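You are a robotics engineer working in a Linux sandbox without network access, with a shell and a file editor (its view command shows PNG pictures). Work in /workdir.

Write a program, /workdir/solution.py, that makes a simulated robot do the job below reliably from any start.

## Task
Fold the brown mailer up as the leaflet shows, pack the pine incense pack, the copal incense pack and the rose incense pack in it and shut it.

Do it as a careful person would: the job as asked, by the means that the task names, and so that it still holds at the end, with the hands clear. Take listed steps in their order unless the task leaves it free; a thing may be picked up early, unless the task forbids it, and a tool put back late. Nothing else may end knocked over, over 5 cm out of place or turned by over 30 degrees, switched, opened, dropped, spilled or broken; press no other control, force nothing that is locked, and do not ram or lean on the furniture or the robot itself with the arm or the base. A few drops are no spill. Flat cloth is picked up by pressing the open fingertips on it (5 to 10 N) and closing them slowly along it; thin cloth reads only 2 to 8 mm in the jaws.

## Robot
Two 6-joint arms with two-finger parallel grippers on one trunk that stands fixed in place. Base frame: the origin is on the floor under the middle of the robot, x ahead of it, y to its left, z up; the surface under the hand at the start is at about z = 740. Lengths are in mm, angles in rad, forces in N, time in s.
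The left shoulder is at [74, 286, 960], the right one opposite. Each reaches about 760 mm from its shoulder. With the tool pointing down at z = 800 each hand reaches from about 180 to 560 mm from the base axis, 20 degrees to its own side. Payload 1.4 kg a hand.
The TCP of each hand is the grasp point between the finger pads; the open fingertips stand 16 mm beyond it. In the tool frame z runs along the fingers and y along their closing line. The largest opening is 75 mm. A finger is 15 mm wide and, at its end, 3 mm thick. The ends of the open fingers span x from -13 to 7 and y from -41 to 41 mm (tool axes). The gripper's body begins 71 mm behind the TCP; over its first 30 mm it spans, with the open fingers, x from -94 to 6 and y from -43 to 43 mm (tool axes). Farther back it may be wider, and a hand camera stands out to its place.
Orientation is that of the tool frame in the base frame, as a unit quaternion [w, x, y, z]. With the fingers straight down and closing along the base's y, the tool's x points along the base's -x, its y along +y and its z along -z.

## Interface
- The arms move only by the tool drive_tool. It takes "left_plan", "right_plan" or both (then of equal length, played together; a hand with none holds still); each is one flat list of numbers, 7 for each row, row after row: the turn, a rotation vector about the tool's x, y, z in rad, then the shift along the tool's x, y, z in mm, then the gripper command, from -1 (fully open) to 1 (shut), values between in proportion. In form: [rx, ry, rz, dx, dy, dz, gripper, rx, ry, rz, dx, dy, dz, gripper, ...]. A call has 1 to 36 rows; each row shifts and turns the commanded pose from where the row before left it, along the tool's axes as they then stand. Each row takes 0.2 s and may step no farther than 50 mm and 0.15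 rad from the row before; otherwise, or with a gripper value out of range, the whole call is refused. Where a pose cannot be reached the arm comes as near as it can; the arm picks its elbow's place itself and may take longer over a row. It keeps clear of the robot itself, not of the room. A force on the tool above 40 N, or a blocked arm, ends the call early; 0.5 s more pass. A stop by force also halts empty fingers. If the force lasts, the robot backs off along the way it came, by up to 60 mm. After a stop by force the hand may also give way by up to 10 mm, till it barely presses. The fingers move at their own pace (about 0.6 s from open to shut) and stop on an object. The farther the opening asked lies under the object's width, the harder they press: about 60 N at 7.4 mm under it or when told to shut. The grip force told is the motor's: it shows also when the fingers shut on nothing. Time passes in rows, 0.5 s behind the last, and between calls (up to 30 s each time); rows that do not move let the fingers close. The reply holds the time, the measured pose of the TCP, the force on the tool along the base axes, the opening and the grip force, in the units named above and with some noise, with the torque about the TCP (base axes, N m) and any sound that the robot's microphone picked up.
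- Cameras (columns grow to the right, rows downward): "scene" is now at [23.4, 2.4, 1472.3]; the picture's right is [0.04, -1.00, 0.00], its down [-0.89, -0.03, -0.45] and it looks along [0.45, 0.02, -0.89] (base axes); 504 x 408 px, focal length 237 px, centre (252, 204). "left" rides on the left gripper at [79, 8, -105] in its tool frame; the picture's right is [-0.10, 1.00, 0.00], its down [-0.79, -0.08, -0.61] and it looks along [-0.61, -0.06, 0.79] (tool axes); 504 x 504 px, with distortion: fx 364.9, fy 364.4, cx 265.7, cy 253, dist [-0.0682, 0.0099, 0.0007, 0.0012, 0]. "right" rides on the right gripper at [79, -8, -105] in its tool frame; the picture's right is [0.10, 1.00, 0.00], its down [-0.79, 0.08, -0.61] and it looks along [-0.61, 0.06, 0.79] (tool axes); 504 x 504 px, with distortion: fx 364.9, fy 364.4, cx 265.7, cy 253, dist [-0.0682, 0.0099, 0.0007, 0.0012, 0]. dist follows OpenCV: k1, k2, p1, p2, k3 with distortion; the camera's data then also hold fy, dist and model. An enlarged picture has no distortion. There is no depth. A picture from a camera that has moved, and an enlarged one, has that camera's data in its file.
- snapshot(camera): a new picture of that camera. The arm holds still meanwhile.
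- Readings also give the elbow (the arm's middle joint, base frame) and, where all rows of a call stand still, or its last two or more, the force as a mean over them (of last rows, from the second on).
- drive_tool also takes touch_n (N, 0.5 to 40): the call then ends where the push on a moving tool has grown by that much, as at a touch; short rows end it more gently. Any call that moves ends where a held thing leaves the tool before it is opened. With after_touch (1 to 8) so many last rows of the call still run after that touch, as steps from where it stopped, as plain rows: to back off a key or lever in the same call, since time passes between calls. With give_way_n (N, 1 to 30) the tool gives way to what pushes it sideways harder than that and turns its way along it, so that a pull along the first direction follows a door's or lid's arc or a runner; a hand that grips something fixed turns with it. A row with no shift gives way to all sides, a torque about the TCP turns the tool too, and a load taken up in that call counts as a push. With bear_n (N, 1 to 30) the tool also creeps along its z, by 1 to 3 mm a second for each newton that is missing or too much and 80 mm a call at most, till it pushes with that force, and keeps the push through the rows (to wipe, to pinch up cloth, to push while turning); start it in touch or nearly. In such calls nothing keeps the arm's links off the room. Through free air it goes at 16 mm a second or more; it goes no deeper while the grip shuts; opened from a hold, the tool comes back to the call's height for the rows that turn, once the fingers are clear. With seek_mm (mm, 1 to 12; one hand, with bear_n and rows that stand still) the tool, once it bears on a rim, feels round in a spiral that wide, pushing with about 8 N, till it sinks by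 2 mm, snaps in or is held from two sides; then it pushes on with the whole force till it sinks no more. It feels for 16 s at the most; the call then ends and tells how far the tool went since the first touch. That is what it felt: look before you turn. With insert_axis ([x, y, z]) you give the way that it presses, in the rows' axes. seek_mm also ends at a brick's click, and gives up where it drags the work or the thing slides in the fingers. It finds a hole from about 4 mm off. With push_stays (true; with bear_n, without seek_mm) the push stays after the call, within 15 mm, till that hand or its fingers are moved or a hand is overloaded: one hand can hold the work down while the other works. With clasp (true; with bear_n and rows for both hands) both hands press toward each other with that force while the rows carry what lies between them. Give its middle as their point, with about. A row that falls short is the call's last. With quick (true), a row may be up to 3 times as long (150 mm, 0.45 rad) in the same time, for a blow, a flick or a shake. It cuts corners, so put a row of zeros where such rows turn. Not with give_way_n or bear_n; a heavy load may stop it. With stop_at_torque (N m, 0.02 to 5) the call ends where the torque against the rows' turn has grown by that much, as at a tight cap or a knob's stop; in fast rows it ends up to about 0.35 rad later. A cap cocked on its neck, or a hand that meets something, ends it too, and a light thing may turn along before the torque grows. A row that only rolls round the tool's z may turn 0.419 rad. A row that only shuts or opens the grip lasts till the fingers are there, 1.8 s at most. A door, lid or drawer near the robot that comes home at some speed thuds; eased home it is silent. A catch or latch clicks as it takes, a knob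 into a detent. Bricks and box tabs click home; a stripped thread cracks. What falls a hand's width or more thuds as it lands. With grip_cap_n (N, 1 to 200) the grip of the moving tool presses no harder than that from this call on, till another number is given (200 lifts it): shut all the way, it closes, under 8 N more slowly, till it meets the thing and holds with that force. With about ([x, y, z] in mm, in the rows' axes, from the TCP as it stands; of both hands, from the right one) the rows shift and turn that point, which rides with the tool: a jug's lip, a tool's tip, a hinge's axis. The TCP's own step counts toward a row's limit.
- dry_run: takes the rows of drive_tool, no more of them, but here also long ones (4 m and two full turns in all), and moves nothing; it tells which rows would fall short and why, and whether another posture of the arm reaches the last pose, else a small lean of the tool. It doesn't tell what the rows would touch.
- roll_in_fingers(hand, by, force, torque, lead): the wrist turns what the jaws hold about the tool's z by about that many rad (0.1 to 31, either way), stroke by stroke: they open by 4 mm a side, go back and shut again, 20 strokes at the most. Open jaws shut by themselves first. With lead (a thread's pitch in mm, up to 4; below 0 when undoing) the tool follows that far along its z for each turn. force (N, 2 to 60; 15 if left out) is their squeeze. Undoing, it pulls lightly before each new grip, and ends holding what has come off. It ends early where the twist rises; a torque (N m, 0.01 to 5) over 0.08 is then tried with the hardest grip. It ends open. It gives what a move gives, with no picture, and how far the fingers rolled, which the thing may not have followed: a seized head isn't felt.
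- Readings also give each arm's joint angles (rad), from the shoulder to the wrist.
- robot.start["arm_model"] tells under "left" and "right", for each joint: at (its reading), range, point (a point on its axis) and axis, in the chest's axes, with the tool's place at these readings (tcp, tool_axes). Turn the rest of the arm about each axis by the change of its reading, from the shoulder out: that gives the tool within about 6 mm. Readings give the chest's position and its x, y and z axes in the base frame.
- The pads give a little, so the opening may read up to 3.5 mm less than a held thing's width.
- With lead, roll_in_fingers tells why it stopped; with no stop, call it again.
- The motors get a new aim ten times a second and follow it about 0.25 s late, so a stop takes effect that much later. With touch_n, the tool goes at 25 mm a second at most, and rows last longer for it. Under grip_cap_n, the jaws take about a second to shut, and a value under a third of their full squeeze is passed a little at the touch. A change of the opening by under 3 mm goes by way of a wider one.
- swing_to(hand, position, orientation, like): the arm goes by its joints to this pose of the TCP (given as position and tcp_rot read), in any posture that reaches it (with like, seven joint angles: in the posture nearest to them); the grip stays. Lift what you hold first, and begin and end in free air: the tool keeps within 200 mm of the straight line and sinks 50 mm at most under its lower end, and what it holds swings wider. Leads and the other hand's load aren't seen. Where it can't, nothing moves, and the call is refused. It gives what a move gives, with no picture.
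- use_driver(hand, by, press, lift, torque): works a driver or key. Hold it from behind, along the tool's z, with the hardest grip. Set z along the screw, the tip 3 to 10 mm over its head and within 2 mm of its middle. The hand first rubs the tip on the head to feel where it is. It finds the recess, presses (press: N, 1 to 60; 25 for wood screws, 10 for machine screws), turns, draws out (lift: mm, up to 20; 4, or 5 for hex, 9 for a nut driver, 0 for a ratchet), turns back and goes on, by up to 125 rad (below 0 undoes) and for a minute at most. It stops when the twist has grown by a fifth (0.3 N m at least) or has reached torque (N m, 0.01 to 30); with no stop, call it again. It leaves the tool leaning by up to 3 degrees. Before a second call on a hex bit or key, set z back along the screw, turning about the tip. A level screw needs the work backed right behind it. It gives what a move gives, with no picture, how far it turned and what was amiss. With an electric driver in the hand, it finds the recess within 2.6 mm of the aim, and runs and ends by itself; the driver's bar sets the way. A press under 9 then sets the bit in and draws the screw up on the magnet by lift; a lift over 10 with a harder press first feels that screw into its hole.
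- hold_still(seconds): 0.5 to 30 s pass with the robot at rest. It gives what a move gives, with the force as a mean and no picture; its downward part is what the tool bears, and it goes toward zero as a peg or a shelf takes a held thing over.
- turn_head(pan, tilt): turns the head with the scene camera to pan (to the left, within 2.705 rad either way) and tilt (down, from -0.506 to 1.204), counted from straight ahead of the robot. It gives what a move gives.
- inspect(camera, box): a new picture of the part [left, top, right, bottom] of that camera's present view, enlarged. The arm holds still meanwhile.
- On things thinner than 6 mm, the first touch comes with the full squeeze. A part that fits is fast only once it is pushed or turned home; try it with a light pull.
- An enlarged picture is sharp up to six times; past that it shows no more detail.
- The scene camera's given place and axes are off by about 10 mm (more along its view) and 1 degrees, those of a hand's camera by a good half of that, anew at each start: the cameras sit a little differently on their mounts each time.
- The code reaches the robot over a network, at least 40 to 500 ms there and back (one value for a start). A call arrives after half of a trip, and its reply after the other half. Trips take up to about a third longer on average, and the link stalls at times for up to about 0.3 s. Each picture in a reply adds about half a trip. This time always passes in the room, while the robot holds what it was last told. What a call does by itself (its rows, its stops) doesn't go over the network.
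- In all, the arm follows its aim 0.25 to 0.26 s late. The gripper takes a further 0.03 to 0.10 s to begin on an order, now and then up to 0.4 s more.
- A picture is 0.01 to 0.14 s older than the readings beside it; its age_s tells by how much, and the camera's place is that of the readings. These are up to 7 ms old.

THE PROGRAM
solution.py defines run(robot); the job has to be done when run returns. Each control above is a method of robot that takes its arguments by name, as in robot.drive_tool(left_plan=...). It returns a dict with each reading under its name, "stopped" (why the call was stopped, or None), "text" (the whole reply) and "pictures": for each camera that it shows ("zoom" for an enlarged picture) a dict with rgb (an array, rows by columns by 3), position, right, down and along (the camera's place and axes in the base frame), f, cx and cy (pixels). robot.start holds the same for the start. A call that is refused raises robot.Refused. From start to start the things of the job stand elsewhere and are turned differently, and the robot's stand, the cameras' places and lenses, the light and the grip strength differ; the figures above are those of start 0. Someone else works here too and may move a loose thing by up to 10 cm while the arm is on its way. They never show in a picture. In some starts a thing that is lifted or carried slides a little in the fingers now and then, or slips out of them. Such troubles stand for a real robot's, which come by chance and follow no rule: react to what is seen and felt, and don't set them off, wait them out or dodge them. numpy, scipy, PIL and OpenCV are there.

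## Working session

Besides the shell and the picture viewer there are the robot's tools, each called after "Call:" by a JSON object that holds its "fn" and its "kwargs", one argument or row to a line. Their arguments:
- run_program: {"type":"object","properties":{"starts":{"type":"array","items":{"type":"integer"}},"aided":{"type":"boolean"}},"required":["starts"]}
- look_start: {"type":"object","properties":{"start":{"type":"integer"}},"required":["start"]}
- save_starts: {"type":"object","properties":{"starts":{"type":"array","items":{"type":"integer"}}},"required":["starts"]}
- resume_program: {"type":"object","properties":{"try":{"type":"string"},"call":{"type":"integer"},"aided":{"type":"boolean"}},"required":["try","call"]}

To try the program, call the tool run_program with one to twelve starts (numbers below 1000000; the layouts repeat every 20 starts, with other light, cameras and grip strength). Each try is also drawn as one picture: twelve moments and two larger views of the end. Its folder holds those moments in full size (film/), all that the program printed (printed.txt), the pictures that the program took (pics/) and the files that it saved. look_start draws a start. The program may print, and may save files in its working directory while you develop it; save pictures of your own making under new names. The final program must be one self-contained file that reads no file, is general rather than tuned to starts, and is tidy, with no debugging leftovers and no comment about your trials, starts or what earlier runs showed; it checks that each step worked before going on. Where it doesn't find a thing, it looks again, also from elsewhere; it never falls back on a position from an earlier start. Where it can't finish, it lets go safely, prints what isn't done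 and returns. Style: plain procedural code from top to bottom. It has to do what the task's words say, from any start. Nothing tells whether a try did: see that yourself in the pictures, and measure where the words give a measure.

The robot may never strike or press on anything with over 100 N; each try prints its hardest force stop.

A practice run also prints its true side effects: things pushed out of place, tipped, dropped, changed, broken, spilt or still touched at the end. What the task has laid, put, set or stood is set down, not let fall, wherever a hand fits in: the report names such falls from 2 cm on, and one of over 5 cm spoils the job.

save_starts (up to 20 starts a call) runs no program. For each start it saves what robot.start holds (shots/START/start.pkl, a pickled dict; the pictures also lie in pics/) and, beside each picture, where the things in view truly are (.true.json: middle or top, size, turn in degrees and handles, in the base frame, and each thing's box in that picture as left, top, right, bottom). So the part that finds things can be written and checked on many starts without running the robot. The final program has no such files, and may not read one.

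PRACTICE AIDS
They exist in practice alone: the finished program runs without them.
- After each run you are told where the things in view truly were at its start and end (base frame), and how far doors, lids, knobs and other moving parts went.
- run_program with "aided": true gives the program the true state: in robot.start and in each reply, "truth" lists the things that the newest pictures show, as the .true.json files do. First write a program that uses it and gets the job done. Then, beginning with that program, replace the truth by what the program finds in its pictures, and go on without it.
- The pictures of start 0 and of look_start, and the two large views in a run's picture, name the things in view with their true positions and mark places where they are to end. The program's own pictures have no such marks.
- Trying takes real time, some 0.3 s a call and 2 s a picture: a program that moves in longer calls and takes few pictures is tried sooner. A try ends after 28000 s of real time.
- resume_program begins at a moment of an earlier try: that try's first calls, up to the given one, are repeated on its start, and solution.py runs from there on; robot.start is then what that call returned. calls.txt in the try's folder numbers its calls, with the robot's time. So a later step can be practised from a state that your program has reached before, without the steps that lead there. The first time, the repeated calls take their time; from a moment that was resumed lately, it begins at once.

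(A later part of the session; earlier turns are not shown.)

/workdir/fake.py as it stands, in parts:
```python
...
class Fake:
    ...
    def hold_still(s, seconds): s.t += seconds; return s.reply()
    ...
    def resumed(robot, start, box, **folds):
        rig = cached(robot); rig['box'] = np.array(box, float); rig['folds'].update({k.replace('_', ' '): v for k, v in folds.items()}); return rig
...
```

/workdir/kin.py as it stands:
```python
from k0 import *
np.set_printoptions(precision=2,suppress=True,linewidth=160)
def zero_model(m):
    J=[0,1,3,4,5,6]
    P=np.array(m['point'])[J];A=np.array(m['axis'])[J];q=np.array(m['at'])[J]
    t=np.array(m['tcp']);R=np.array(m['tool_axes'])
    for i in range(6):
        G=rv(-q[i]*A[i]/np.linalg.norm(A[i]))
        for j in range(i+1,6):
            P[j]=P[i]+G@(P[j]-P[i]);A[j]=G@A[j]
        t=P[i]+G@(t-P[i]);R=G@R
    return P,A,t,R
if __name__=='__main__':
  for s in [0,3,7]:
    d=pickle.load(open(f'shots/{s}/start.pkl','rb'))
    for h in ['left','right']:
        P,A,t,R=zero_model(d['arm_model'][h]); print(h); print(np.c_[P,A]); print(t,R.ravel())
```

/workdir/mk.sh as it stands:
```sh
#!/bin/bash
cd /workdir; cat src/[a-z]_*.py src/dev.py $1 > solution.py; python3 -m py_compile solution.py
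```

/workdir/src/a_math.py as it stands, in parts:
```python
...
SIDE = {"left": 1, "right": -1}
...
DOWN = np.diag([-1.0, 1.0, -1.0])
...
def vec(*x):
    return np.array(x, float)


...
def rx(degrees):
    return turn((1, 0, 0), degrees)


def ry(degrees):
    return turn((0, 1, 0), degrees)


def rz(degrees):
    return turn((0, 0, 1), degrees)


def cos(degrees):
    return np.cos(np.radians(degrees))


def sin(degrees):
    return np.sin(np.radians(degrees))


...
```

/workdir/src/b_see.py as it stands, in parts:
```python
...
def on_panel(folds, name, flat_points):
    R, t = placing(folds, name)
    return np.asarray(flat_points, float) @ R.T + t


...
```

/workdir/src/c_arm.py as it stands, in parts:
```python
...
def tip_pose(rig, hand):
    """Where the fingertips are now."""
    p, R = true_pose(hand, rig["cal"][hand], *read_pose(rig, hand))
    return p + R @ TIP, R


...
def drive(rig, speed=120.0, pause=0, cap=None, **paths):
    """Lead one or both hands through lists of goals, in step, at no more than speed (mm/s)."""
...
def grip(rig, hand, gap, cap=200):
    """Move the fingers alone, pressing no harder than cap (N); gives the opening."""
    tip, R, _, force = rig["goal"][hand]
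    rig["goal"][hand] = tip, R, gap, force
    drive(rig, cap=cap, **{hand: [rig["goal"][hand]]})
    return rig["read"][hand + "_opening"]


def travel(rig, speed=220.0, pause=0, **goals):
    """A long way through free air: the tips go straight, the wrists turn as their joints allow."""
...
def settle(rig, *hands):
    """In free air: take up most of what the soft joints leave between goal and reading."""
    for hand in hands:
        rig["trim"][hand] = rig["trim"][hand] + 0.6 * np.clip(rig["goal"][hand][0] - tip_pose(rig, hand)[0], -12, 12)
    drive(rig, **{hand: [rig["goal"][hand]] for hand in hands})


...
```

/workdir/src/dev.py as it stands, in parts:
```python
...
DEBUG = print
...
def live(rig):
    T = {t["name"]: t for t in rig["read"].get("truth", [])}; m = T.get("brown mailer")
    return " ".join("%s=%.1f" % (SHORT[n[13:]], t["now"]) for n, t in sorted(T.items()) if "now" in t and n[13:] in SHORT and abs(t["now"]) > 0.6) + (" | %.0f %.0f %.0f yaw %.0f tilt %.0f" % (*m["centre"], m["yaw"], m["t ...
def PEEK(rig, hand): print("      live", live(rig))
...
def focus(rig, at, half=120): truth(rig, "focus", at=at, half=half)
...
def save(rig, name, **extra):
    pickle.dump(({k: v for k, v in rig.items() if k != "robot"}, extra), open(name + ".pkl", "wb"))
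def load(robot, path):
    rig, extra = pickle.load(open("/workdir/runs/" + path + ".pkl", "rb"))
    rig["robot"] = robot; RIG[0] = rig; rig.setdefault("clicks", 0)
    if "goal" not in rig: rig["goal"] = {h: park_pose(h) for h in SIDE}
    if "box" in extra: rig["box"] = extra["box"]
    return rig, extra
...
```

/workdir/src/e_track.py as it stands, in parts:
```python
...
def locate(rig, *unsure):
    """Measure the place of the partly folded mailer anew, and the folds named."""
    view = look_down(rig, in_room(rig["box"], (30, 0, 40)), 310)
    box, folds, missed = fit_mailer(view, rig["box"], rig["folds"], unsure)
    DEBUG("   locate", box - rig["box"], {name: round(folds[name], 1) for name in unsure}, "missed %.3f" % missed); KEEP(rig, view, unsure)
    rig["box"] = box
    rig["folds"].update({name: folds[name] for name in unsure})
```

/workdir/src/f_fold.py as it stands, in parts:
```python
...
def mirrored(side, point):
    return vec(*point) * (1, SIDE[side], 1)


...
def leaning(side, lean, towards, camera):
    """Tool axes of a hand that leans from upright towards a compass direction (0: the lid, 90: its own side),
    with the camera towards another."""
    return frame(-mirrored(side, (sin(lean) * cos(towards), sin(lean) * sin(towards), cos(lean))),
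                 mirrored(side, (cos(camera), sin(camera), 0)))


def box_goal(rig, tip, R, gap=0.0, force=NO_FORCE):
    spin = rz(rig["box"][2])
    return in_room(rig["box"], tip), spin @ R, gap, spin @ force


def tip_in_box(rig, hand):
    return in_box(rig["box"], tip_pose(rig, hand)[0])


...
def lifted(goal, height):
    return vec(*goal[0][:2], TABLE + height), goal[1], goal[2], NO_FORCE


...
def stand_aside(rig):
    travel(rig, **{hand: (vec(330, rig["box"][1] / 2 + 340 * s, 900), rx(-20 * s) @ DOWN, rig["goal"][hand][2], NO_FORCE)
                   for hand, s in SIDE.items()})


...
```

View /workdir/pics/a.png

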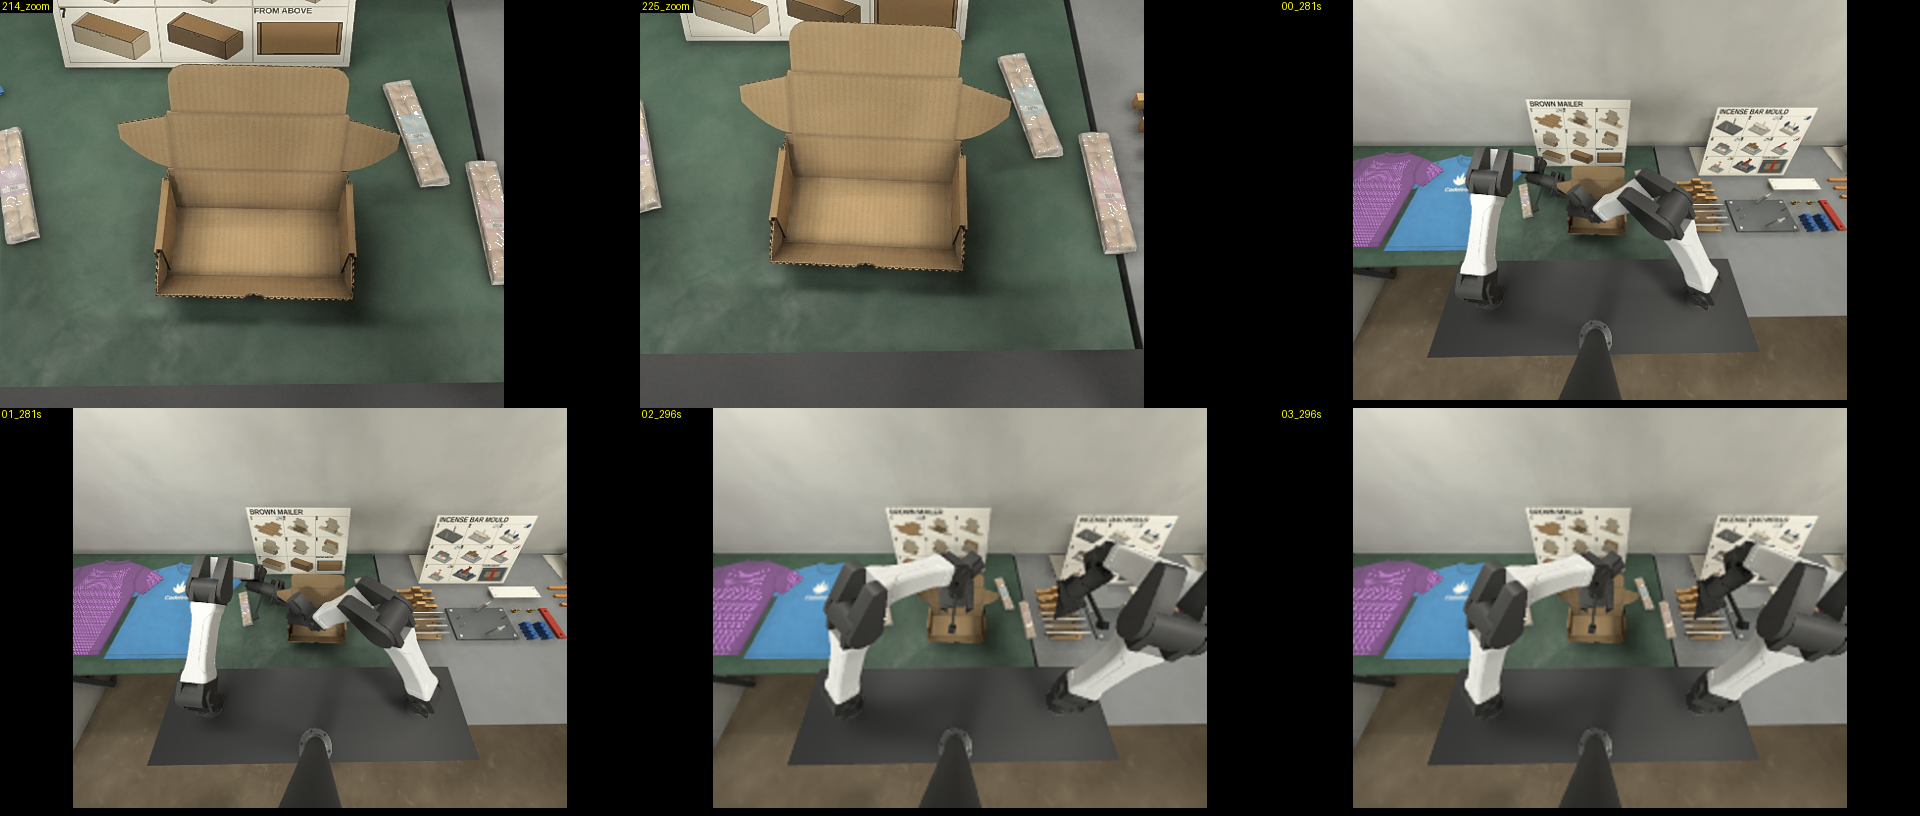

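```bash
cd /workdir && cat runs/050_start3/printed.txt | cut -c1-260; echo; cat runs/051_start3/printed.txt | cut -c1-260; echo; tail -22 runs/044_start3/printed.txt | cut -c1-260
```

```text
focus | Lfe=88.1 Lo=88.2 Lt=88.1 Rt=80.3 | 364 -5 741 yaw -93 tilt 0
      live B=57.4 F=50.0 Lbe=88.7 Lfe=88.6 Li=92.2 Lw=-5.8 Lo=88.8 Lt=87.2 LID=-1.2 Rbe=88.7 Ri=100.0 | 365 -5 741 yaw -93 tilt 0
   square 3 [-17.  -11.   15.8] [6.4, -0.1, -2.4] [39.  61.7  3.1] B=70.0 F=50.0 Lbe=89.1 Lfe=88.9 Li=93.2 Lw=-24.1 Lo=89.3 Lt=86.2 LID=-2.4 Rbe=89.1 Ri=101.0 | 365 -5 741 yaw -93 tilt 0
   square 6 [-12.3 -10.9  14.6] [7.3, 1.9, -1.4] [40.1 61.5  3.6] B=75.9 F=50.0 Lbe=89.2 Lfe=89.0 Li=93.6 Lw=-16.8 Lo=89.4 Lt=85.8 LID=-2.2 Rbe=89.3 Ri=101.4 | 365 -5 741 yaw -93 tilt 0
   square 9 [-11.7 -10.7  14.3] [14.8, 5.0, -1.6] [40.7 61.3  3.8] B=76.2 F=50.0 Lbe=89.2 Lfe=89.0 Li=93.6 Lw=-14.8 Lo=89.4 Lt=85.8 LID=-2.1 Rbe=89.3 Ri=101.4 | 365 -5 741 yaw -93 tilt 0
   square 12 [-10.5 -10.2  15.3] [9.3, 3.0, 0.5] [41.6 61.2  4.4] B=76.3 F=50.0 Lbe=89.2 Lfe=89.0 Li=93.6 Lw=-14.6 Lo=89.4 Lt=85.8 LID=-2.0 Rbe=89.3 Ri=101.4 | 365 -5 741 yaw -93 tilt 0
   square 15 [-6.1 -9.4 14.8] [13.8, 3.8, -0.3] [44.3 59.9  4.8] B=76.5 F=50.0 Lbe=89.2 Lfe=89.0 Li=94.0 Lw=-15.2 Lo=89.4 Lt=85.4 LID=-1.2 Rbe=89.3 Ri=101.4 | 363 -7 741 yaw -92 tilt 0
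   !! left hand out of reach, approached as far as the arm can: row 3 (row 3: joint 4 at its end (1 is at the shoulder); short by 12.0 mm and 0.0 rad)
 left aim [ 63.9 183.   71.9] at [ 63.9 183.   71.9] F [-4.0, -2.0, 0.2] gap 0.0  
 right aim [39. 69.  6.] at [38.9 61.   2.8] F [0.5, -0.3, 13.7] gap 0.0  
abort 282s | B=76.4 F=50.0 Lbe=89.2 Lfe=89.0 Li=94.3 Lw=-8.2 Lo=89.4 Lt=85.1 LID=0.7 Rbe=89.3 Ri=101.4 | 364 -7 742 yaw -91 tilt 0
EXC Failed('drive') [('main', 1263), ('square_back', 1141), ('drive', 1222)]

   !! left hand out of reach, approached as far as the arm can: row 1 (row 1: joint 4 at its end (1 is at the shoulder); short by 11.0 mm and 0.0 rad)
   !! stopped in row 2 (right hand): the arm was blocked (hand on something outside); the commanded pose is now the measured one
 left aim [ 70.  184.6  74.4] at [ 70.  184.6  74.4] F [0.0, 0.0, -0.4] gap 0.0 stopped in row 2 (right hand): the arm was blocked (hand on something outside); the commanded pose is now the measured one 
 right aim [48.8 66.5  9.6] at [48.8 66.5  9.6] F [0.6, 0.5, -0.9] gap 0.0 stopped in row 2 (right hand): the arm was blocked (hand on something outside); the commanded pose is now the measured one 
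abort 285s | B=76.3 F=50.0 Lbe=89.2 Lfe=89.0 Li=94.4 Lw=-8.2 Lo=89.4 Lt=85.0 LID=0.7 Rbe=89.3 Ri=101.4 | 366 -5 741 yaw -92 tilt 0
EXC Failed('drive') [('main', 1263), ('drive', 1222)]

focus | Ri=21.9 | 361 -12 741 yaw -92 tilt 0
   push right back ear short -5.5 miss [-0.8 -5.5 -0.2] [-0.7, -3.2, -2.2] [ 1.3  4.9 -0.7]
      live B=60.5 F=61.8 Rbe=117.6 Ri=21.9 Rw=-19.1 | 361 -12 741 yaw -92 tilt 0
   push right front ear short -3.7 miss [ 5.1 -3.5 -1.2] [1.9, -3.7, -1.5] [-1.   5.  -0.6]
      live B=58.6 F=55.9 Rbe=58.7 Rfe=114.2 Ri=21.9 | 361 -12 741 yaw -92 tilt 0
   roll miss [-1.3  0.9 -8.2] B=54.0 F=54.3 Rbe=89.5 Rfe=89.5 Ri=126.1 Ro=90.1 Rt=46.2 | 361 -12 741 yaw -92 tilt 0
   press 26 17 0 [ -26.7 -112.2   35.2] [-3.1, -2.0, 2.4] 9.7 9.0 B=54.1 F=54.4 Rbe=89.5 Rfe=89.5 Ri=122.5 Ro=90.1 Rt=55.1 | 361 -12 741 yaw -92 tilt 0
   press 12 17 5 [ -26.  -112.4   26.1] [0.2, -1.2, 8.0] 8.9 6.0 B=54.0 F=54.3 Rbe=89.5 Rfe=89.5 Ri=120.3 Ro=90.1 Rt=59.3 | 361 -12 741 yaw -92 tilt 0
   press 7 17 12 [ -24.9 -113.5   14.3] [-0.1, 0.5, 12.8] 9.2 6.2 B=54.0 F=54.3 Rbe=89.5 Rfe=89.5 Ri=119.2 Ro=90.0 Rt=60.5 | 361 -12 741 yaw -92 tilt 0
   press 7 17 20 [ -24.  -113.5   11.5] [-2.7, -0.9, 20.2] 9.2 6.7 B=52.9 F=54.3 Rbe=89.0 Rfe=89.0 Ri=103.2 Ro=89.4 Rt=77.0 | 361 -12 741 yaw -92 tilt 0
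   !! heard: click
   press 7 17 28 [ -22.9 -113.7    9.9] [-3.5, -1.5, 27.1] 9.2 6.4 B=52.6 F=54.3 Rbe=89.3 Rfe=89.1 Ri=99.8 Ro=89.5 Rt=80.6 | 361 -12 741 yaw -92 tilt 0
   press 7 21 28 [ -16.9 -113.8    9.4] [-9.5, -3.1, 28.9] 9.2 6.5 B=46.0 F=54.3 Rbe=89.8 Rfe=89.9 Ri=100.1 Ro=90.3 Rt=80.3 | 361 -12 741 yaw -92 tilt 0
held | B=46.0 F=54.3 Rbe=89.8 Rfe=89.9 Ri=100.1 Ro=90.3 Rt=80.3 | 361 -12 741 yaw -92 tilt 0
side | B=42.9 F=54.3 Rbe=88.4 Rfe=88.5 Ri=86.3 Rw=-19.1 Ro=88.7 Rt=93.1 | 361 -12 741 yaw -92 tilt 0
   push front short 6.3 miss [6.2 3.5 1.8] [-12.1, -3.5, 1.0] [ 7.9 -0.2 -0.4]
   push front short 2.8 miss [2.7 5.1 1.1] [-12.3, -4.0, 0.0] [ 9.8 -0.3 -0.3]
      live B=43.9 F=76.4 Rbe=88.9 Rfe=89.2 Ri=92.7 Ro=89.4 Rt=86.8 | 370 -14 741 yaw -88 tilt 0
      live B=43.9 F=76.2 Rfe=89.2 Ri=93.3 Ro=89.4 Rt=86.1 | 370 -15 741 yaw -88 tilt 0
pushed | B=43.9 F=76.2 Rfe=89.2 Ri=93.3 Ro=89.4 Rt=86.1 | 370 -15 741 yaw -88 tilt 0
```

```bash
cd /workdir && python3 - <<'E'
import glob,json,re
# highest-resolution pictures with flat blank
import os
for f in sorted(glob.glob('runs/00*_start*/pics/*.json'))[:400]:
    if 'true' in f: continue
    j=json.load(open(f))
    if j.get('f',0)>1200: print(f, round(j['f']), [round(x) for x in j['position']])
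E
cat rect.py | head -40
```

```text
runs/003_start3/pics/004_zoom.json 1636 [28, 0, 1477]
runs/003_start3/pics/005_zoom.json 1636 [28, 0, 1477]
runs/003_start3/pics/006_zoom.json 1636 [28, 0, 1477]
runs/003_start3/pics/007_zoom.json 1636 [28, 0, 1477]
runs/004_start3/pics/002_zoom.json 3116 [28, 0, 1477]
runs/004_start3/pics/003_zoom.json 3116 [28, 0, 1477]
runs/004_start3/pics/004_zoom.json 3116 [28, 0, 1477]
runs/004_start3/pics/005_zoom.json 3116 [28, 0, 1477]
runs/004_start3/pics/006_zoom.json 3116 [28, 0, 1477]
runs/004_start3/pics/007_zoom.json 3116 [28, 0, 1477]
runs/004_start3/pics/008_zoom.json 3116 [28, 0, 1477]
runs/004_start3/pics/009_zoom.json 3116 [28, 0, 1477]
runs/004_start3/pics/010_zoom.json 3116 [28, 0, 1477]
runs/004_start3/pics/011_zoom.json 1963 [28, 0, 1477]
runs/004_start3/pics/012_zoom.json 1963 [28, 0, 1477]
runs/004_start3/pics/013_zoom.json 1963 [28, 0, 1477]
runs/004_start3/pics/014_zoom.json 1963 [28, 0, 1477]
runs/004_start3/pics/015_zoom.json 1963 [28, 0, 1477]
runs/004_start3/pics/016_zoom.json 1963 [28, 0, 1477]
runs/004_start3/pics/017_zoom.json 1963 [28, 0, 1477]
runs/004_start3/pics/018_zoom.json 1963 [28, 0, 1477]
runs/004_start3/pics/019_zoom.json 1963 [28, 0, 1477]
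runs/005_start3/pics/048_zoom.json 2270 [28, 0, 1477]
runs/005_start3/pics/051_zoom.json 2270 [28, 0, 1477]
runs/006_start0/pics/008_zoom.json 1899 [23, 2, 1472]
runs/006_start0/pics/011_zoom.json 1899 [23, 2, 1472]
runs/006_start3/pics/008_zoom.json 1924 [28, 0, 1477]
runs/006_start3/pics/011_zoom.json 1924 [28, 0, 1477]
runs/007_start0/pics/004_zoom.json 1327 [23, 2, 1472]
runs/007_start0/pics/005_zoom.json 1309 [23, 2, 1472]
runs/007_start0/pics/006_zoom.json 1442 [23, 2, 1472]
runs/007_start3/pics/004_zoom.json 1346 [28, 0, 1477]
runs/007_start3/pics/005_zoom.json 1346 [28, 0, 1477]
runs/007_start3/pics/006_zoom.json 1499 [28, 0, 1477]
from kin import *
import cv2,json,glob
from PIL import Image
def loadpic(f):
    c=json.load(open(f[:-4]+'.json')); c={k:(np.array(v) if isinstance(v,list) else v) for k,v in c.items()}
    c['rgb']=np.array(Image.open(f).convert('RGB')); return c
def proj(c,P):
    d=P-c['position']; z=d@c['along']; x=d@c['right']/z; y=d@c['down']/z
    if 'dist' in c:
        k1,k2,p1,p2,_=c['dist']; r=x*x+y*y; k=1+k1*r+k2*r*r
        x,y=x*k+2*p1*x*y+p2*(r+2*x*x), y*k+p1*(r+2*y*y)+2*p2*x*y
    return np.stack([c['cx']+c['f']*x,c['cy']+c.get('fy',c['f'])*y],-1)
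if __name__=='__main__':
    S=3
    u=np.arange(300,-140,-1/S);v=np.arange(285,-285,-1/S)
    U,V=np.meshgrid(u,v,indexing='ij')
    P=np.stack([U,V,U*0],-1)@Rz(-3).T+[362,-10,743]
    out=np.zeros(U.shape+(3,),np.uint8)
    for f in sorted(glob.glob('runs/004_start3/pics/*zoom.png'))[9:]:
        c=loadpic(f); q=proj(c,P).astype(np.float32)
        ok=(q[...,0]>2)&(q[...,0]<501)&(q[...,1]>2)&(q[...,1]<405)
        out[ok]=cv2.remap(c['rgb'],q[...,0],q[...,1],cv2.INTER_CUBIC)[ok]
    Image.fromarray(out).save('pics/rect.png')
    a=out.astype(float); g=np.log((a[...,0]+4)/(a[...,1]+4))
    m=(cv2.GaussianBlur(g,(0,0),1)>0.08).astype(np.uint8)
    n,l=cv2.connectedComponents(m); m=(l==l[900,855]).astype(np.uint8)
    cs,_=cv2.findContours(m,cv2.RETR_CCOMP,cv2.CHAIN_APPROX_NONE)
    for c in cs:
        if len(c)<50: continue
        p=cv2.approxPolyDP(c,2.0,True)[:,0]
        print([(round(float(u[y]),1),round(float(v[x]),1)) for x,y in p])
```

```bash
cd /workdir && cat runs/030_start*/printed.txt | cut -c1-230 | tail -40; grep -n "def main" -A45 runs/030_start3/solution.py | head -70; grep -h "=13[5-9]\|=1[4-7][0-9]" runs/*/printed.txt | cut -c1-220 | head -20
```

```text
 right aim [-45.1 -30.   49.5] at [-37.5 -32.9  46.9] F [-6.2, 0.1, 1.2] gap 0.0  
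   | F=107.7 | ([360.0, -9.0, 741.0], -93.0, 0)
   | F=59.8 | ([360.0, -9.0, 741.0], -93.0, 0)
fold 107.7 rest 59.8
 right aim [-45.1 -30.   49.5] at [-36.7 -32.8  47.4] F [-4.5, 2.5, 0.5] gap 0.0  
   | F=108.4 | ([360.0, -9.0, 742.0], -93.0, 0)
 right aim [-45.1 -30.   49.5] at [-36.1 -33.5  46.8] F [-3.7, 0.9, 1.4] gap 0.0  
   | F=109.8 | ([359.0, -10.0, 741.0], -92.0, 0)
   | F=62.3 | ([359.0, -10.0, 741.0], -92.0, 0)
fold 109.8 rest 62.3
 right aim [-45.1 -30.   49.5] at [-35.7 -33.2  48. ] F [-6.5, -0.8, 2.1] gap 0.0  
   | F=110.1 | ([359.0, -10.0, 741.0], -92.0, 0)
   | F=62.2 | ([359.0, -10.0, 741.0], -92.0, 0)
fold 110.1 rest 62.2
 right aim [-21.7 -30.   40.8] at [-24.1 -37.5  31.9] F [-2.5, 1.2, 9.0] gap 0.0  
   | F=135.2 Lfe=-1.4 Rfe=-1.4 | ([359.0, -10.0, 741.0], -92.0, 0)
   | F=71.0 Lfe=-1.4 Rfe=-1.4 | ([359.0, -10.0, 741.0], -92.0, 0)
fold 135.2 rest 71.0
 right aim [ -7.7 -30.   25.4] at [-54.  -63.1   2.2] F [-6.7, -3.9, 21.8] gap 0.0  
   | F=96.0 Lfe=-1.4 Rfe=-1.4 | ([359.0, -10.0, 741.0], -92.0, 0)
   | F=70.9 Lfe=-1.4 Rfe=-1.4 | ([359.0, -10.0, 741.0], -92.0, 0)
fold 96.0 rest 70.9
  28s | F=70.9 Lfe=-1.3 Rfe=-1.3 | ([359.0, -10.0, 741.0], -92.0, 0)
   | F=135.2 Lfe=-1.4 Rfe=-1.4 | ([359.0, -10.0, 741.0], -92.0, 0)
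over u=162.3 right aim [ 162.3 -135.    10. ] at [ 162.1 -135.3   10. ] F [2.7, 1.0, 0.5] gap 75.0  
over u=163.6 right aim [ 163.6 -145.    10. ] at [ 162.1 -144.3    9.1] F [2.5, 2.2, 0.4] gap 74.3  
over u=163.6 right aim [ 163.6 -145.    10. ] at [ 162.3 -146.    10.7] F [-1.0, -0.9, 0.1] gap 74.9  
over u=165.3 right aim [ 165.3 -153.    10. ] at [ 164.8 -152.5    8.2] F [4.2, 2.9, -0.2] gap 75.0  
   roll [ 92. 115.] miss [ -0.3 -14.7  -9.1] [-2.4, -0.7, 3.6] 45.1 F=31.8 Rfe=138.2 Ri=44.2 Ro=123.1 Rt=10.9 | 358 -11 741 yaw -93 tilt 0
   roll [ 92. 140.] miss [ -1.9 -23.4 -12. ] [-2.5, -0.1, 6.0] 33.2 F=27.5 Rfe=144.4 Ri=50.7 Ro=130.2 Rt=20.5 | 358 -11 741 yaw -93 tilt 0
   roll [ 91. 165.] miss [ -3.1 -33.8 -17.5] [-4.1, 2.1, 11.4] 21.1 F=22.0 Rfe=142.6 Ri=55.4 Ro=132.8 Rt=36.7 | 358 -11 741 yaw -93 tilt 0
   roll [ 90. 180.] miss [ -8.8 -44.2 -20.1] [-2.9, 3.2, 12.4] 9.2 F=12.0 Rfe=142.5 Ri=34.2 Ro=138.2 Rt=32.2 | 358 -11 741 yaw -93 tilt 0
   squeezed 0.0 F=12.6 Rfe=142.1 Ri=38.7 Ro=137.5 Rt=20.3 | 358 -11 741 yaw -93 tilt 0
 | F=12.6 Rfe=142.1 Ri=38.7 Ro=137.5 Rt=20.3 | 358 -11 741 yaw -93 tilt 0
   roll [ 88.  42. 113.] miss [6.3 6.9 4.7] [-1.1, -0.6, 1.1] 29.2 F=34.2 Rfe=82.2 Ri=149.8 Ro=81.8 Rt=8.0 | 358 -11 741 yaw -93 tilt 0
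   roll [ 90.  60. 112.] miss [5.7 3.7 2. ] [-3.0, -2.0, 3.1] 14.6 F=34.2 Rfe=87.0 Ri=154.5 Ro=87.2 Rt=16.2 | 358 -11 741 yaw -93 tilt 0
   roll [ 90.  80. 100.] miss [ 4.7  1.6 -0.7] [0.6, 2.1, 5.1] 11.6 F=34.2 Rfe=89.7 Ri=154.0 Ro=90.3 Rt=18.3 | 358 -11 741 yaw -93 tilt 0
   squeezed 9.7 F=34.2 Rfe=89.8 Ri=147.1 Ro=90.4 Rt=27.7 | 358 -11 741 yaw -93 tilt 0
 | F=34.2 Rfe=89.8 Ri=146.9 Ro=90.4 Rt=28.0 | 358 -11 741 yaw -93 tilt 0
   pressed 8.9 F=34.2 Rfe=89.9 Ri=138.2 Ro=90.6 Rt=38.9 | 358 -11 741 yaw -93 tilt 0
   roll [ 90.  70. 107.] miss [-2.8  1.3 -6.7] F=34.3 Rfe=90.4 Ri=153.0 Ro=90.8 Rt=19.3 | 358 -11 741 yaw -93 tilt 0
   press 16 12 0 [  29.9 -110.4   26.1] [-3.0, -2.5, 8.5] 12.4 5.8 F=34.3 Rfe=89.9 Ri=153.8 Ro=90.4 Rt=18.4 | 358 -11 741 yaw -93 tilt 0
   press 8 12 0 [  31.9 -110.5   20.8] [-3.5, -1.8, 8.9] 12.7 6.3 F=34.3 Rfe=90.1 Ri=152.3 Ro=90.6 Rt=20.3 | 358 -11 741 yaw -93 tilt 0
```

```bash
cd /workdir && cat >> src/f_fold.py <<'E'


def carry(rig, side, target):
    """Take the tray by a side wall and set it down at a place (x, y, turn)."""
    def wall(box, height, gap):
        return box_goal({"box": box}, mirrored(side, (-12, 110, height)), ry(-14) @ DOWN, gap)

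    start = rig["box"]
    travel(rig, **{side: wall(start, 115, 40.0)})
    settle(rig, side)
    drive(rig, 120, **{side: [wall(start, 36, 40.0)]})
    DEBUG("   wall", grip(rig, side, 0.0, 20))
    drive(rig, 110, **{side: [wall(start + (target - start) * share, 42, 0.0) for share in np.linspace(0, 1, 7)]
                       + [wall(target, 34, 0.0)]})
    settle(rig, side)
    rig["box"] = np.array(target, float)
    drive(rig, 140, cap=200, **{side: [wall(target, 36, 36.0), wall(target, 115, 36.0)]})
E
cat > e.py <<'E'
T={s+"_"+n:90 for s in SIDE for n in ("outer","top","inner","front_ear","back_ear")}
def main(robot):
    rig = resumed(robot, 3, (376, -4.6, -1.2), front=50, back=76, left_wing=-8, **T)
    def check(tag, *unsure):
        stand_aside(rig); locate(rig, *unsure); print(tag, "%.0fs" % rig["read"]["time"], end=" "); rig["read"] = robot.hold_still(seconds=0.5); PEEK(rig, 0)
        save(rig, tag)
    carry(rig, "right", vec(335, -25, 90))
    check("turned", "front", "back")
    def goal(hand, name, angle, force, clear=0):
        s = {"front": -1, "back": 1}[name]
        R = rz(-90) @ leaning(hand, 68, 104, 190)
        tip = on_panel(dict(rig["folds"], **{name: angle}), name, (s * 108, 0, -3 - clear))
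        return box_goal(rig, tip, R, 0.0, vec(-s * force, 0, -0.25 * force))
    far = dict(right=goal("right", "front", 48, 0, 14), left=goal("left", "back", 74, 0, 14))
    out = {h: (g[0] + (0, 45 * SIDE[h], 0), *g[1:]) for h, g in far.items()}
    travel(rig, **{h: lifted(g, 100) for h, g in out.items()})
    drive(rig, **{h: [out[h], g] for h, g in far.items()}); settle(rig, "left", "right")
    focus(rig, (0, 0, 40), 130)
    drive(rig, 60, right=[goal("right", "front", 55, 1), goal("right", "front", 76, 4)], left=[goal("left", "back", 76, 0), goal("left", "back", 76, 4)])
    for force in (8, 14, 20, 24, 28, 32, 35):
        drive(rig, 60, pause=1, right=[goal("right", "front", 82, force)], left=[goal("left", "back", 82, force)])
        print(force, *[(tip_in_box(rig, h), rig["read"][h + "_force"]) for h in SIDE], live(rig))
    drive(rig, 100, right=[goal("right", "front", 82, 0)], left=[goal("left", "back", 82, 0)])
    drive(rig, **{h: [g, out[h]] for h, g in far.items()}); PEEK(rig, 0)
    check("clasped", "front", "back")
E
./mk.sh e.py && python3 fake.py 376 -4 -1
```

```text
  ?? carry:1167 main:1292 | rpanel -38 j5/tuck @13/14
  ?? carry:1169 main:1292 | rpanel -38 j5/tuck @0/1
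turned 15s 8 (array([60.4,  0. , 60.8]), [0, 0, 0]) (array([-60.4,   0. ,  60.8]), [0, 0, 0]) None
14 (array([60.4,  0. , 60.8]), [0, 0, 0]) (array([-60.4,   0. ,  60.8]), [0, 0, 0]) None
20 (array([60.4,  0. , 60.8]), [0, 0, 0]) (array([-60.4,   0. ,  60.8]), [0, 0, 0]) None
24 (array([60.4,  0. , 60.8]), [0, 0, 0]) (array([-60.4,   0. ,  60.8]), [0, 0, 0]) None
28 (array([60.4,  0. , 60.8]), [0, 0, 0]) (array([-60.4,   0. ,  60.8]), [0, 0, 0]) None
32 (array([60.4,  0. , 60.8]), [0, 0, 0]) (array([-60.4,   0. ,  60.8]), [0, 0, 0]) None
35 (array([60.4,  0. , 60.8]), [0, 0, 0]) (array([-60.4,   0. ,  60.8]), [0, 0, 0]) None
clasped 38s fake ok, 38 s, 22 calls
```

```bash
cd /workdir && for a in 22 30 38; do sed -i "s/ry(-[0-9]*) @ DOWN, gap)$/ry(-$a) @ DOWN, gap)/" src/f_fold.py; ./mk.sh e.py; echo $a; python3 fake.py 376 -4 -1 | grep '??'; done; grep -n "DOWN, gap)$" src/f_fold.py
```

```text
22
  ?? grip:597 carry:1166 main:1292 | rpanel 1 finger45/right top @0/1
  ?? carry:1167 main:1292 | rpanel -37 j5/tuck @13/14
  ?? carry:1169 main:1292 | rpanel -37 j5/tuck @0/1
30
  ?? grip:597 carry:1166 main:1292 | rpanel -1 finger45/right top @0/1
  ?? carry:1167 main:1292 | rpanel -39 j5/tuck @13/14
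  ?? carry:1169 main:1292 | rpanel -39 j5/tuck @0/1
38
  ?? grip:597 carry:1166 main:1292 | rpanel -1 finger45/right top @0/1
  ?? carry:1167 main:1292 | rpanel -37 j5/tuck @13/14
  ?? carry:1169 main:1292 | rpanel -37 j5/tuck @0/1
346:        return box_goal({"box": box}, mirrored(side, (-12, 110, height)), ry(-38) @ DOWN, gap)
```

```bash
cd /workdir && sed -i "s/ry(-[0-9]*) @ DOWN, gap)$/ry(-16) @ DOWN, gap)/" src/f_fold.py; ./mk.sh e.py
```

```text
(no output)
```

Call:
{"fn": "resume_program", "kwargs": {
  "try": "052_start3",
  "call": 176,
  "aided": true
}}

```text
start 3: the program ran to its end; ended at 336 s after 28 calls; force stops 0; side effects: none; picture: runs/053_start3/film.png
truly, at the start (base frame, mm): brown mailer middle [362.0, -10.0, 741.0], turned -93.0 degrees; pine incense pack middle [450.0, 313.0, 748.0], turned -72.0 degrees; brown mailer inside top [366.0, -10.0, 743.0], turned -93.0 degrees; copal incense pack middle [530.0, -226.0, 748.0], turned -79.0 degrees; rose incense pack middle [392.0, -311.0, 748.0], turned -89.0 degrees; brown mailer right inner wall middle [352.0, -236.0, 741.0], turned to -0.0 degrees (shut 90.0, open 0.0); brown mailer right wall top middle [353.0, -198.0, 741.0], turned to -0.0 degrees (shut 90.0, open 0.0); brown mailer right outer wall middle [355.0, -159.0, 741.0], turned to -0.0 degrees (shut 90.0, open 0.0); brown mailer right back ear middle [437.0, -145.0, 741.0], turned to 0.0 degrees (shut 90.0, open 0.0); brown mailer right front ear middle [275.0, -137.0, 741.0], turned to -0.0 degrees (shut 90.0, open 0.0); brown mailer right lid wing middle [519.0, -145.0, 741.0], turned to 0.0 degrees (shut 90.0, open 0.0); mould wall middle [377.0, -455.0, 763.0], turned -90.0 degrees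; blue t-shirt middle [489.0, 640.0, 742.0], its own corners (two of the hem, then the upper outer ends) [[229.0, 822.0, 742.0], [229.0, 458.0, 743.0], [616.0, 365.0, 743.0], [616.0, 915.0, 743.0]], the middle of its top edge [713.0, 640.0, 742.0], 100% lying open; mould wall middle [346.0, -455.0, 763.0], turned -90.0 degrees; mould wall middle [408.0, -455.0, 763.0], turned -90.0 degrees; mould wall middle [315.0, -455.0, 763.0], turned -90.0 degrees
truly, at the end (base frame, mm): brown mailer middle [356.0, -34.0, 789.0], turned 1.0 degrees; pine incense pack middle [450.0, 313.0, 748.0], turned -72.0 degrees; brown mailer inside top [356.0, -32.0, 786.0], turned 1.0 degrees; copal incense pack middle [530.0, -226.0, 748.0], turned -79.0 degrees; rose incense pack middle [392.0, -311.0, 748.0], turned -89.0 degrees; mould wall middle [315.0, -455.0, 763.0], turned -90.0 degrees; mould wall middle [346.0, -455.0, 763.0], turned -90.0 degrees; mould wall middle [377.0, -455.0, 763.0], turned -90.0 degrees; mould wall middle [408.0, -455.0, 763.0], turned -90.0 degrees; rammer middle [446.0, -455.0, 771.0], turned -90.0 degrees; parts rack middle [420.0, -455.0, 749.0], turned -90.0 degrees; brown mailer tuck flap middle [353.0, 172.0, 745.0], turned to 0.1 degrees (shut 90.0, open 0.0); rammer middle [486.0, -455.0, 771.0], turned -90.0 degrees; rammer middle [526.0, -455.0, 771.0], turned -90.0 degrees; brown mailer lid middle [353.0, 94.0, 744.0], turned to 0.6 degrees (shut 90.0, open 0.0); brown mailer left lid wing middle [226.0, 91.0, 744.0], turned to -4.3 degrees (shut 90.0, open 0.0)
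truly, parts that move: brown mailer right inner wall turns from 90 (shut) to 0 (open) degrees: -0 at the start, -0 to 102.9 on the way, 102.9 at the end; brown mailer right wall top turns from 90 (shut) to 0 (open) degrees: -0 at the start, -0 to -0 on the way, -0 at the end; brown mailer right outer wall turns from 90 (shut) to 0 (open) degrees: -0 at the start, -0 to -0 on the way, -0 at the end; brown mailer right back ear turns from 90 (shut) to 0 (open) degrees: 0 at the start, 0 to 89.3 on the way, 89.3 at the end; brown mailer right front ear turns from 90 (shut) to 0 (open) degrees: -0 at the start, -0 to 89.5 on the way, 89.1 at the end; brown mailer right lid wing turns from 90 (shut) to 0 (open) degrees: 0 at the start, 0 to 0 on the way, -0 at the end; brown mailer left back ear turns from 90 (shut) to 0 (open) degrees: 89.2 at the start, 89.2 to 89.2 on the way, 89.2 at the end; brown mailer back wall turns from 90 (shut) to 0 (open) degrees: 76.4 at the start, 76.1 to 76.4 on the way, 76.1 at the end
   wall 8.9
   locate [ 3.3 -1.4 -1. ] {'front': np.float64(49.2), 'back': np.float64(77.0)} missed 0.000
turned 310s       live F=50.0 LID=0.7 TUCK=-1.0 | 329 -27 741 yaw -2 tilt 0
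focus | B=76.2 F=50.0 Lbe=89.2 Lfe=89.0 Li=94.4 Lw=-8.2 Lo=89.4 Lt=85.0 LID=0.7 Rbe=89.3 Rfe=89.1 TUCK=-1.0 | 329 -27 741 yaw -2 tilt 0
8 (array([54.3,  5.7, 57.2]), [-3.0, 1.8, 2.1]) (array([-54.9,   5.3,  60. ]), [0.4, -1.6, 0.0]) B=76.2 F=52.2 Lbe=89.2 Lfe=89.0 Li=94.4 Lw=-8.2 Lo=89.4 Lt=85.0 Rbe=89.3 Rfe=89.1 Ri=102.8 | 331 -31 784 yaw -2 tilt 21
14 (array([48. ,  8.5, 58.4]), [0.8, 0.5, -0.2]) (array([-50. ,   9.3,  60.1]), [0.0, -1.2, 1.6]) B=76.1 F=52.2 Lbe=89.2 Lfe=89.0 Li=94.4 Lw=-8.2 Lo=89.4 Lt=85.0 Rbe=89.3 Ri=102.8 TUCK=-1.0 | 343 -45 786 yaw 5 tilt 28
20 (array([41.3, 14.7, 58.6]), [0.3, 1.8, -0.5]) (array([-44.7,  14.7,  59.5]), [0.7, -1.1, 0.1]) B=76.1 F=52.2 Lbe=89.2 Lfe=89.0 Li=94.4 Lw=-8.2 Lo=89.4 Lt=85.0 LID=1.3 Rbe=89.3 Ri=102.8 TUCK=-1.0 | 340 -49 789 yaw 3 tilt 29
24 (array([37.9, 17.3, 58.8]), [0.2, 2.1, -0.2]) (array([-41.3,  17.7,  59.5]), [1.1, -2.0, 0.7]) B=76.1 F=52.2 Lbe=89.2 Lfe=89.0 Li=94.4 Lw=-8.2 Lo=89.4 Lt=85.0 LID=1.7 Rbe=89.3 Rfe=89.1 Ri=102.8 | 339 -50 792 yaw 2 tilt 30
28 (array([32.2, 19. , 60.6]), [-0.9, 1.0, -0.6]) (array([-38. ,  21.8,  58.8]), [0.2, -2.0, -0.1]) B=76.1 F=52.2 Lbe=89.2 Lfe=89.0 Li=94.5 Lw=-8.2 Lo=89.4 Lt=84.9 LID=1.6 Rbe=89.3 Rfe=89.1 Ri=102.8 | 338 -53 795 yaw 1 tilt 31
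32 (array([28.6, 22.5, 61. ]), [0.4, 0.6, 0.6]) (array([-34.5,  25.5,  58.2]), [0.4, -1.3, -0.3]) B=76.1 F=52.2 Lbe=89.2 Lfe=89.0 Li=94.5 Lw=-8.2 Lo=89.4 Lt=84.9 LID=1.7 Rbe=89.3 Rfe=89.1 Ri=102.8 | 337 -52 798 yaw 0 tilt 32
35 (array([25.6, 25.1, 61.3]), [-0.4, 1.2, 0.0]) (array([-32.1,  28.6,  57.9]), [-0.8, -0.6, -0.1]) B=76.1 F=52.2 Lbe=89.2 Lfe=89.0 Li=94.5 Lw=-8.2 Lo=89.4 Lt=84.9 LID=1.6 Rbe=89.3 Rfe=89.1 Ri=102.9 | 338 -53 801 yaw 0 tilt 32
      live B=76.1 F=52.2 Lbe=89.2 Lfe=89.0 Li=94.5 Lw=-8.2 Lo=89.4 Lt=84.8 Rbe=89.3 | 360 -69 775 yaw 2 tilt 46
   locate [-2.2 24.3  2.1] {'front': np.float64(91.2), 'back': np.float64(73.5)} missed 0.157
clasped 334s       live Lw=-4.3 | 356 -34 789 yaw 1 tilt 76
```

```bash
cd /workdir
grep -n hold_still runs/053_start3/calls.txt | tail -2
cat > e.py <<'E'
def main(robot):
    rig, _ = load(robot, "053_start3/clasped")
    rig["box"] = vec(362, -22, 90)
    def goal(angle, r, force, clear=0, floor=76):
        e = 180 - floor; f = e - angle
        n = vec(0, sin(f), -cos(f))
        p = vec(362, -22, 741.5) + 95 * vec(0, cos(e), sin(e)) + r * vec(0, cos(f), sin(f)) - n * (3 + clear)
        return p + (25, 0, 0), rx(20) @ DOWN, 0.0, force * vec(0, sin(17), -cos(17))
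    g = goal(52, 58, 0, 16)
    travel(rig, right=lifted(goal(52, 58, 0, 40), 190)); drive(rig, right=[g]); settle(rig, "right")
    focus(rig, (0, 0, 70), 130)
    drive(rig, 50, right=[goal(52, 58, 1), goal(64, 58, 3), goal(76, 58, 5)])
    for force in (8, 14, 20, 25, 30, 34, 37):
        drive(rig, 60, pause=2, right=[goal(79, 58, force)])
        print(force, tip_pose(rig, "right")[0] - rig["goal"]["right"][0], rig["read"]["right_force"], live(rig))
    drive(rig, 100, right=[goal(79, 58, 0), goal(70, 58, 0, 30)]); PEEK(rig, 0)
E
./mk.sh e.py
```

```text
187:187 312.4 s hold_still
204:204 335.8 s hold_still
```

Call:
{"fn": "resume_program", "kwargs": {
  "try": "053_start3",
  "call": 204,
  "aided": true
}}

```text
start 3: the program ran to its end; ended at 354 s after 13 calls; force stops 0; side effects: none; picture: runs/054_start3/film.png
truly, at the start (base frame, mm): brown mailer middle [362.0, -10.0, 741.0], turned -93.0 degrees; pine incense pack middle [450.0, 313.0, 748.0], turned -72.0 degrees; brown mailer inside top [366.0, -10.0, 743.0], turned -93.0 degrees; copal incense pack middle [530.0, -226.0, 748.0], turned -79.0 degrees; rose incense pack middle [392.0, -311.0, 748.0], turned -89.0 degrees; brown mailer right inner wall middle [352.0, -236.0, 741.0], turned to -0.0 degrees (shut 90.0, open 0.0); brown mailer right wall top middle [353.0, -198.0, 741.0], turned to -0.0 degrees (shut 90.0, open 0.0); brown mailer right outer wall middle [355.0, -159.0, 741.0], turned to -0.0 degrees (shut 90.0, open 0.0); brown mailer right back ear middle [437.0, -145.0, 741.0], turned to 0.0 degrees (shut 90.0, open 0.0); brown mailer right front ear middle [275.0, -137.0, 741.0], turned to -0.0 degrees (shut 90.0, open 0.0); brown mailer right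 lid wing middle [519.0, -145.0, 741.0], turned to 0.0 degrees (shut 90.0, open 0.0); mould wall middle [377.0, -455.0, 763.0], turned -90.0 degrees; blue t-shirt middle [489.0, 640.0, 742.0], its own corners (two of the hem, then the upper outer ends) [[229.0, 822.0, 742.0], [229.0, 458.0, 743.0], [616.0, 365.0, 743.0], [616.0, 915.0, 743.0]], the middle of its top edge [713.0, 640.0, 742.0], 100% lying open; mould wall middle [346.0, -455.0, 763.0], turned -90.0 degrees; mould wall middle [408.0, -455.0, 763.0], turned -90.0 degrees; mould wall middle [315.0, -455.0, 763.0], turned -90.0 degrees
truly, at the end (base frame, mm): brown mailer middle [352.0, -32.0, 789.0], turned 0.0 degrees; pine incense pack middle [450.0, 313.0, 748.0], turned -72.0 degrees; brown mailer inside top [351.0, -31.0, 785.0], turned 0.0 degrees; copal incense pack middle [530.0, -226.0, 748.0], turned -79.0 degrees; rose incense pack middle [392.0, -311.0, 748.0], turned -89.0 degrees; brown mailer front wall middle [352.0, 3.0, 836.0], turned to 91.1 degrees (shut 90.0, open 0.0); brown mailer right inner wall middle [458.0, 6.0, 789.0], turned to 102.9 degrees (shut 90.0, open 0.0); brown mailer right wall top middle [462.0, 40.0, 789.0], turned to 76.3 degrees (shut 90.0, open 0.0); brown mailer left front ear middle [241.0, 1.0, 816.0], turned to 89.4 degrees (shut 90.0, open 0.0); brown mailer back wall middle [351.0, 3.0, 742.0], turned to 90.2 degrees (shut 90.0, open 0.0); brown mailer right back ear middle [461.0, 2.0, 762.0], turned to 89.4 degrees (shut 90.0, open 0.0); brown mailer left inner wall middle [245.0, 5.0, 790.0], turned to 99.5 degrees (shut 90.0, open 0.0); brown mailer left outer wall middle [238.0, 3.0, 790.0], turned to 89.7 degrees (shut 90.0, open 0.0); brown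 mailer left wall top middle [241.0, 39.0, 790.0], turned to 79.8 degrees (shut 90.0, open 0.0); brown mailer lid middle [351.0, 84.0, 743.0], turned to 0.6 degrees (shut 90.0, open 0.0); brown mailer left back ear middle [241.0, 1.0, 763.0], turned to 89.4 degrees (shut 90.0, open 0.0)
truly, parts that move: brown mailer right inner wall turns from 90 (shut) to 0 (open) degrees: -0 at the start, -0 to 102.9 on the way, 102.9 at the end; brown mailer right wall top turns from 90 (shut) to 0 (open) degrees: -0 at the start, -0 to 77.8 on the way, 76.3 at the end; brown mailer right outer wall turns from 90 (shut) to 0 (open) degrees: -0 at the start, -0 to 90 on the way, 89.8 at the end; brown mailer right back ear turns from 90 (shut) to 0 (open) degrees: 0 at the start, 0 to 89.5 on the way, 89.4 at the end; brown mailer right front ear turns from 90 (shut) to 0 (open) degrees: -0 at the start, -0 to 89.5 on the way, 89.4 at the end; brown mailer right lid wing turns from 90 (shut) to 0 (open) degrees: 0 at the start, 0 to 0 on the way, -0 at the end; brown mailer left lid wing turns from 90 (shut) to 0 (open) degrees: -8.2 at the start, -8.2 to -4.3 on the way, -4.3 at the end; brown mailer left wall top turns from 90 (shut) to 0 (open) degrees: 85 at the start, 79.8 to 85 on the way, 79.8 at the end
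focus | B=76.1 F=52.2 Lfe=89.0 Li=94.6 Lo=89.4 Lt=84.8 Rbe=89.3 Rfe=89.1 Ri=102.9 Ro=89.6 Rt=76.4 | 356 -34 789 yaw 1 tilt 76
8 [-0.  -0.1 -3.8] [-0.8, -1.6, 6.4] B=76.1 F=75.8 Lfe=89.2 Li=94.6 Lo=89.4 Lt=84.8 Rbe=89.3 Rfe=89.3 Ri=102.9 Ro=89.6 Rt=76.4 | 359 -26 788 yaw 2 tilt 76
14 [-0.   0.8 -5.9] [-1.6, -3.6, 9.1] B=76.6 F=76.6 Lfe=89.2 Li=95.6 Lo=89.4 Lt=83.8 Rbe=89.3 Rfe=89.3 Ri=102.9 Ro=89.6 Rt=76.4 | 359 -25 788 yaw 2 tilt 77
20 [-0.2  1.5 -7.1] [0.5, -4.1, 14.7] B=76.9 F=77.0 Lfe=89.2 Li=97.9 Lo=89.4 Lt=81.5 Rbe=89.3 Rfe=89.3 Ri=102.9 Ro=89.6 Rt=76.4 | 359 -25 788 yaw 2 tilt 77
25 [  0.8  20.4 -23.9] [-0.8, 2.1, 9.9] B=87.1 F=91.1 Lfe=89.4 Li=99.5 Lt=79.8 Rbe=89.4 Rfe=89.4 Ri=102.9 Ro=89.7 Rt=76.4 | 359 -17 789 yaw 2 tilt 87
30 [  0.3  25.2 -27.1] [-1.5, 1.0, 14.1] B=90.2 F=91.1 Lfe=89.4 Li=99.5 Lt=79.8 Rbe=89.4 Rfe=89.4 Ri=102.9 Ro=89.8 Rt=76.3 | 359 -14 789 yaw 2 tilt 90
34 [ -0.5  26.3 -27.4] [-0.6, -1.7, 19.1] B=90.2 F=91.1 Lfe=89.4 Li=99.5 Lt=79.8 Rbe=89.4 Rfe=89.4 Ri=102.9 Ro=89.8 Rt=76.3 | 359 -14 789 yaw 2 tilt 90
37 [ -1.   26.6 -27.8] [0.3, -0.7, 21.8] B=90.2 F=91.1 Lfe=89.4 Li=99.5 Lt=79.8 Rbe=89.4 Rfe=89.4 Ri=102.9 Ro=89.8 Rt=76.3 | 359 -14 789 yaw 2 tilt 90
      live B=90.2 F=91.1 Lfe=89.4 Li=99.5 Lo=89.7 Lt=79.8 Rbe=89.4 Rfe=89.4 Ri=102.9 Ro=89.8 Rt=76.3 | 352 -32 789 yaw 0 tilt 90
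```

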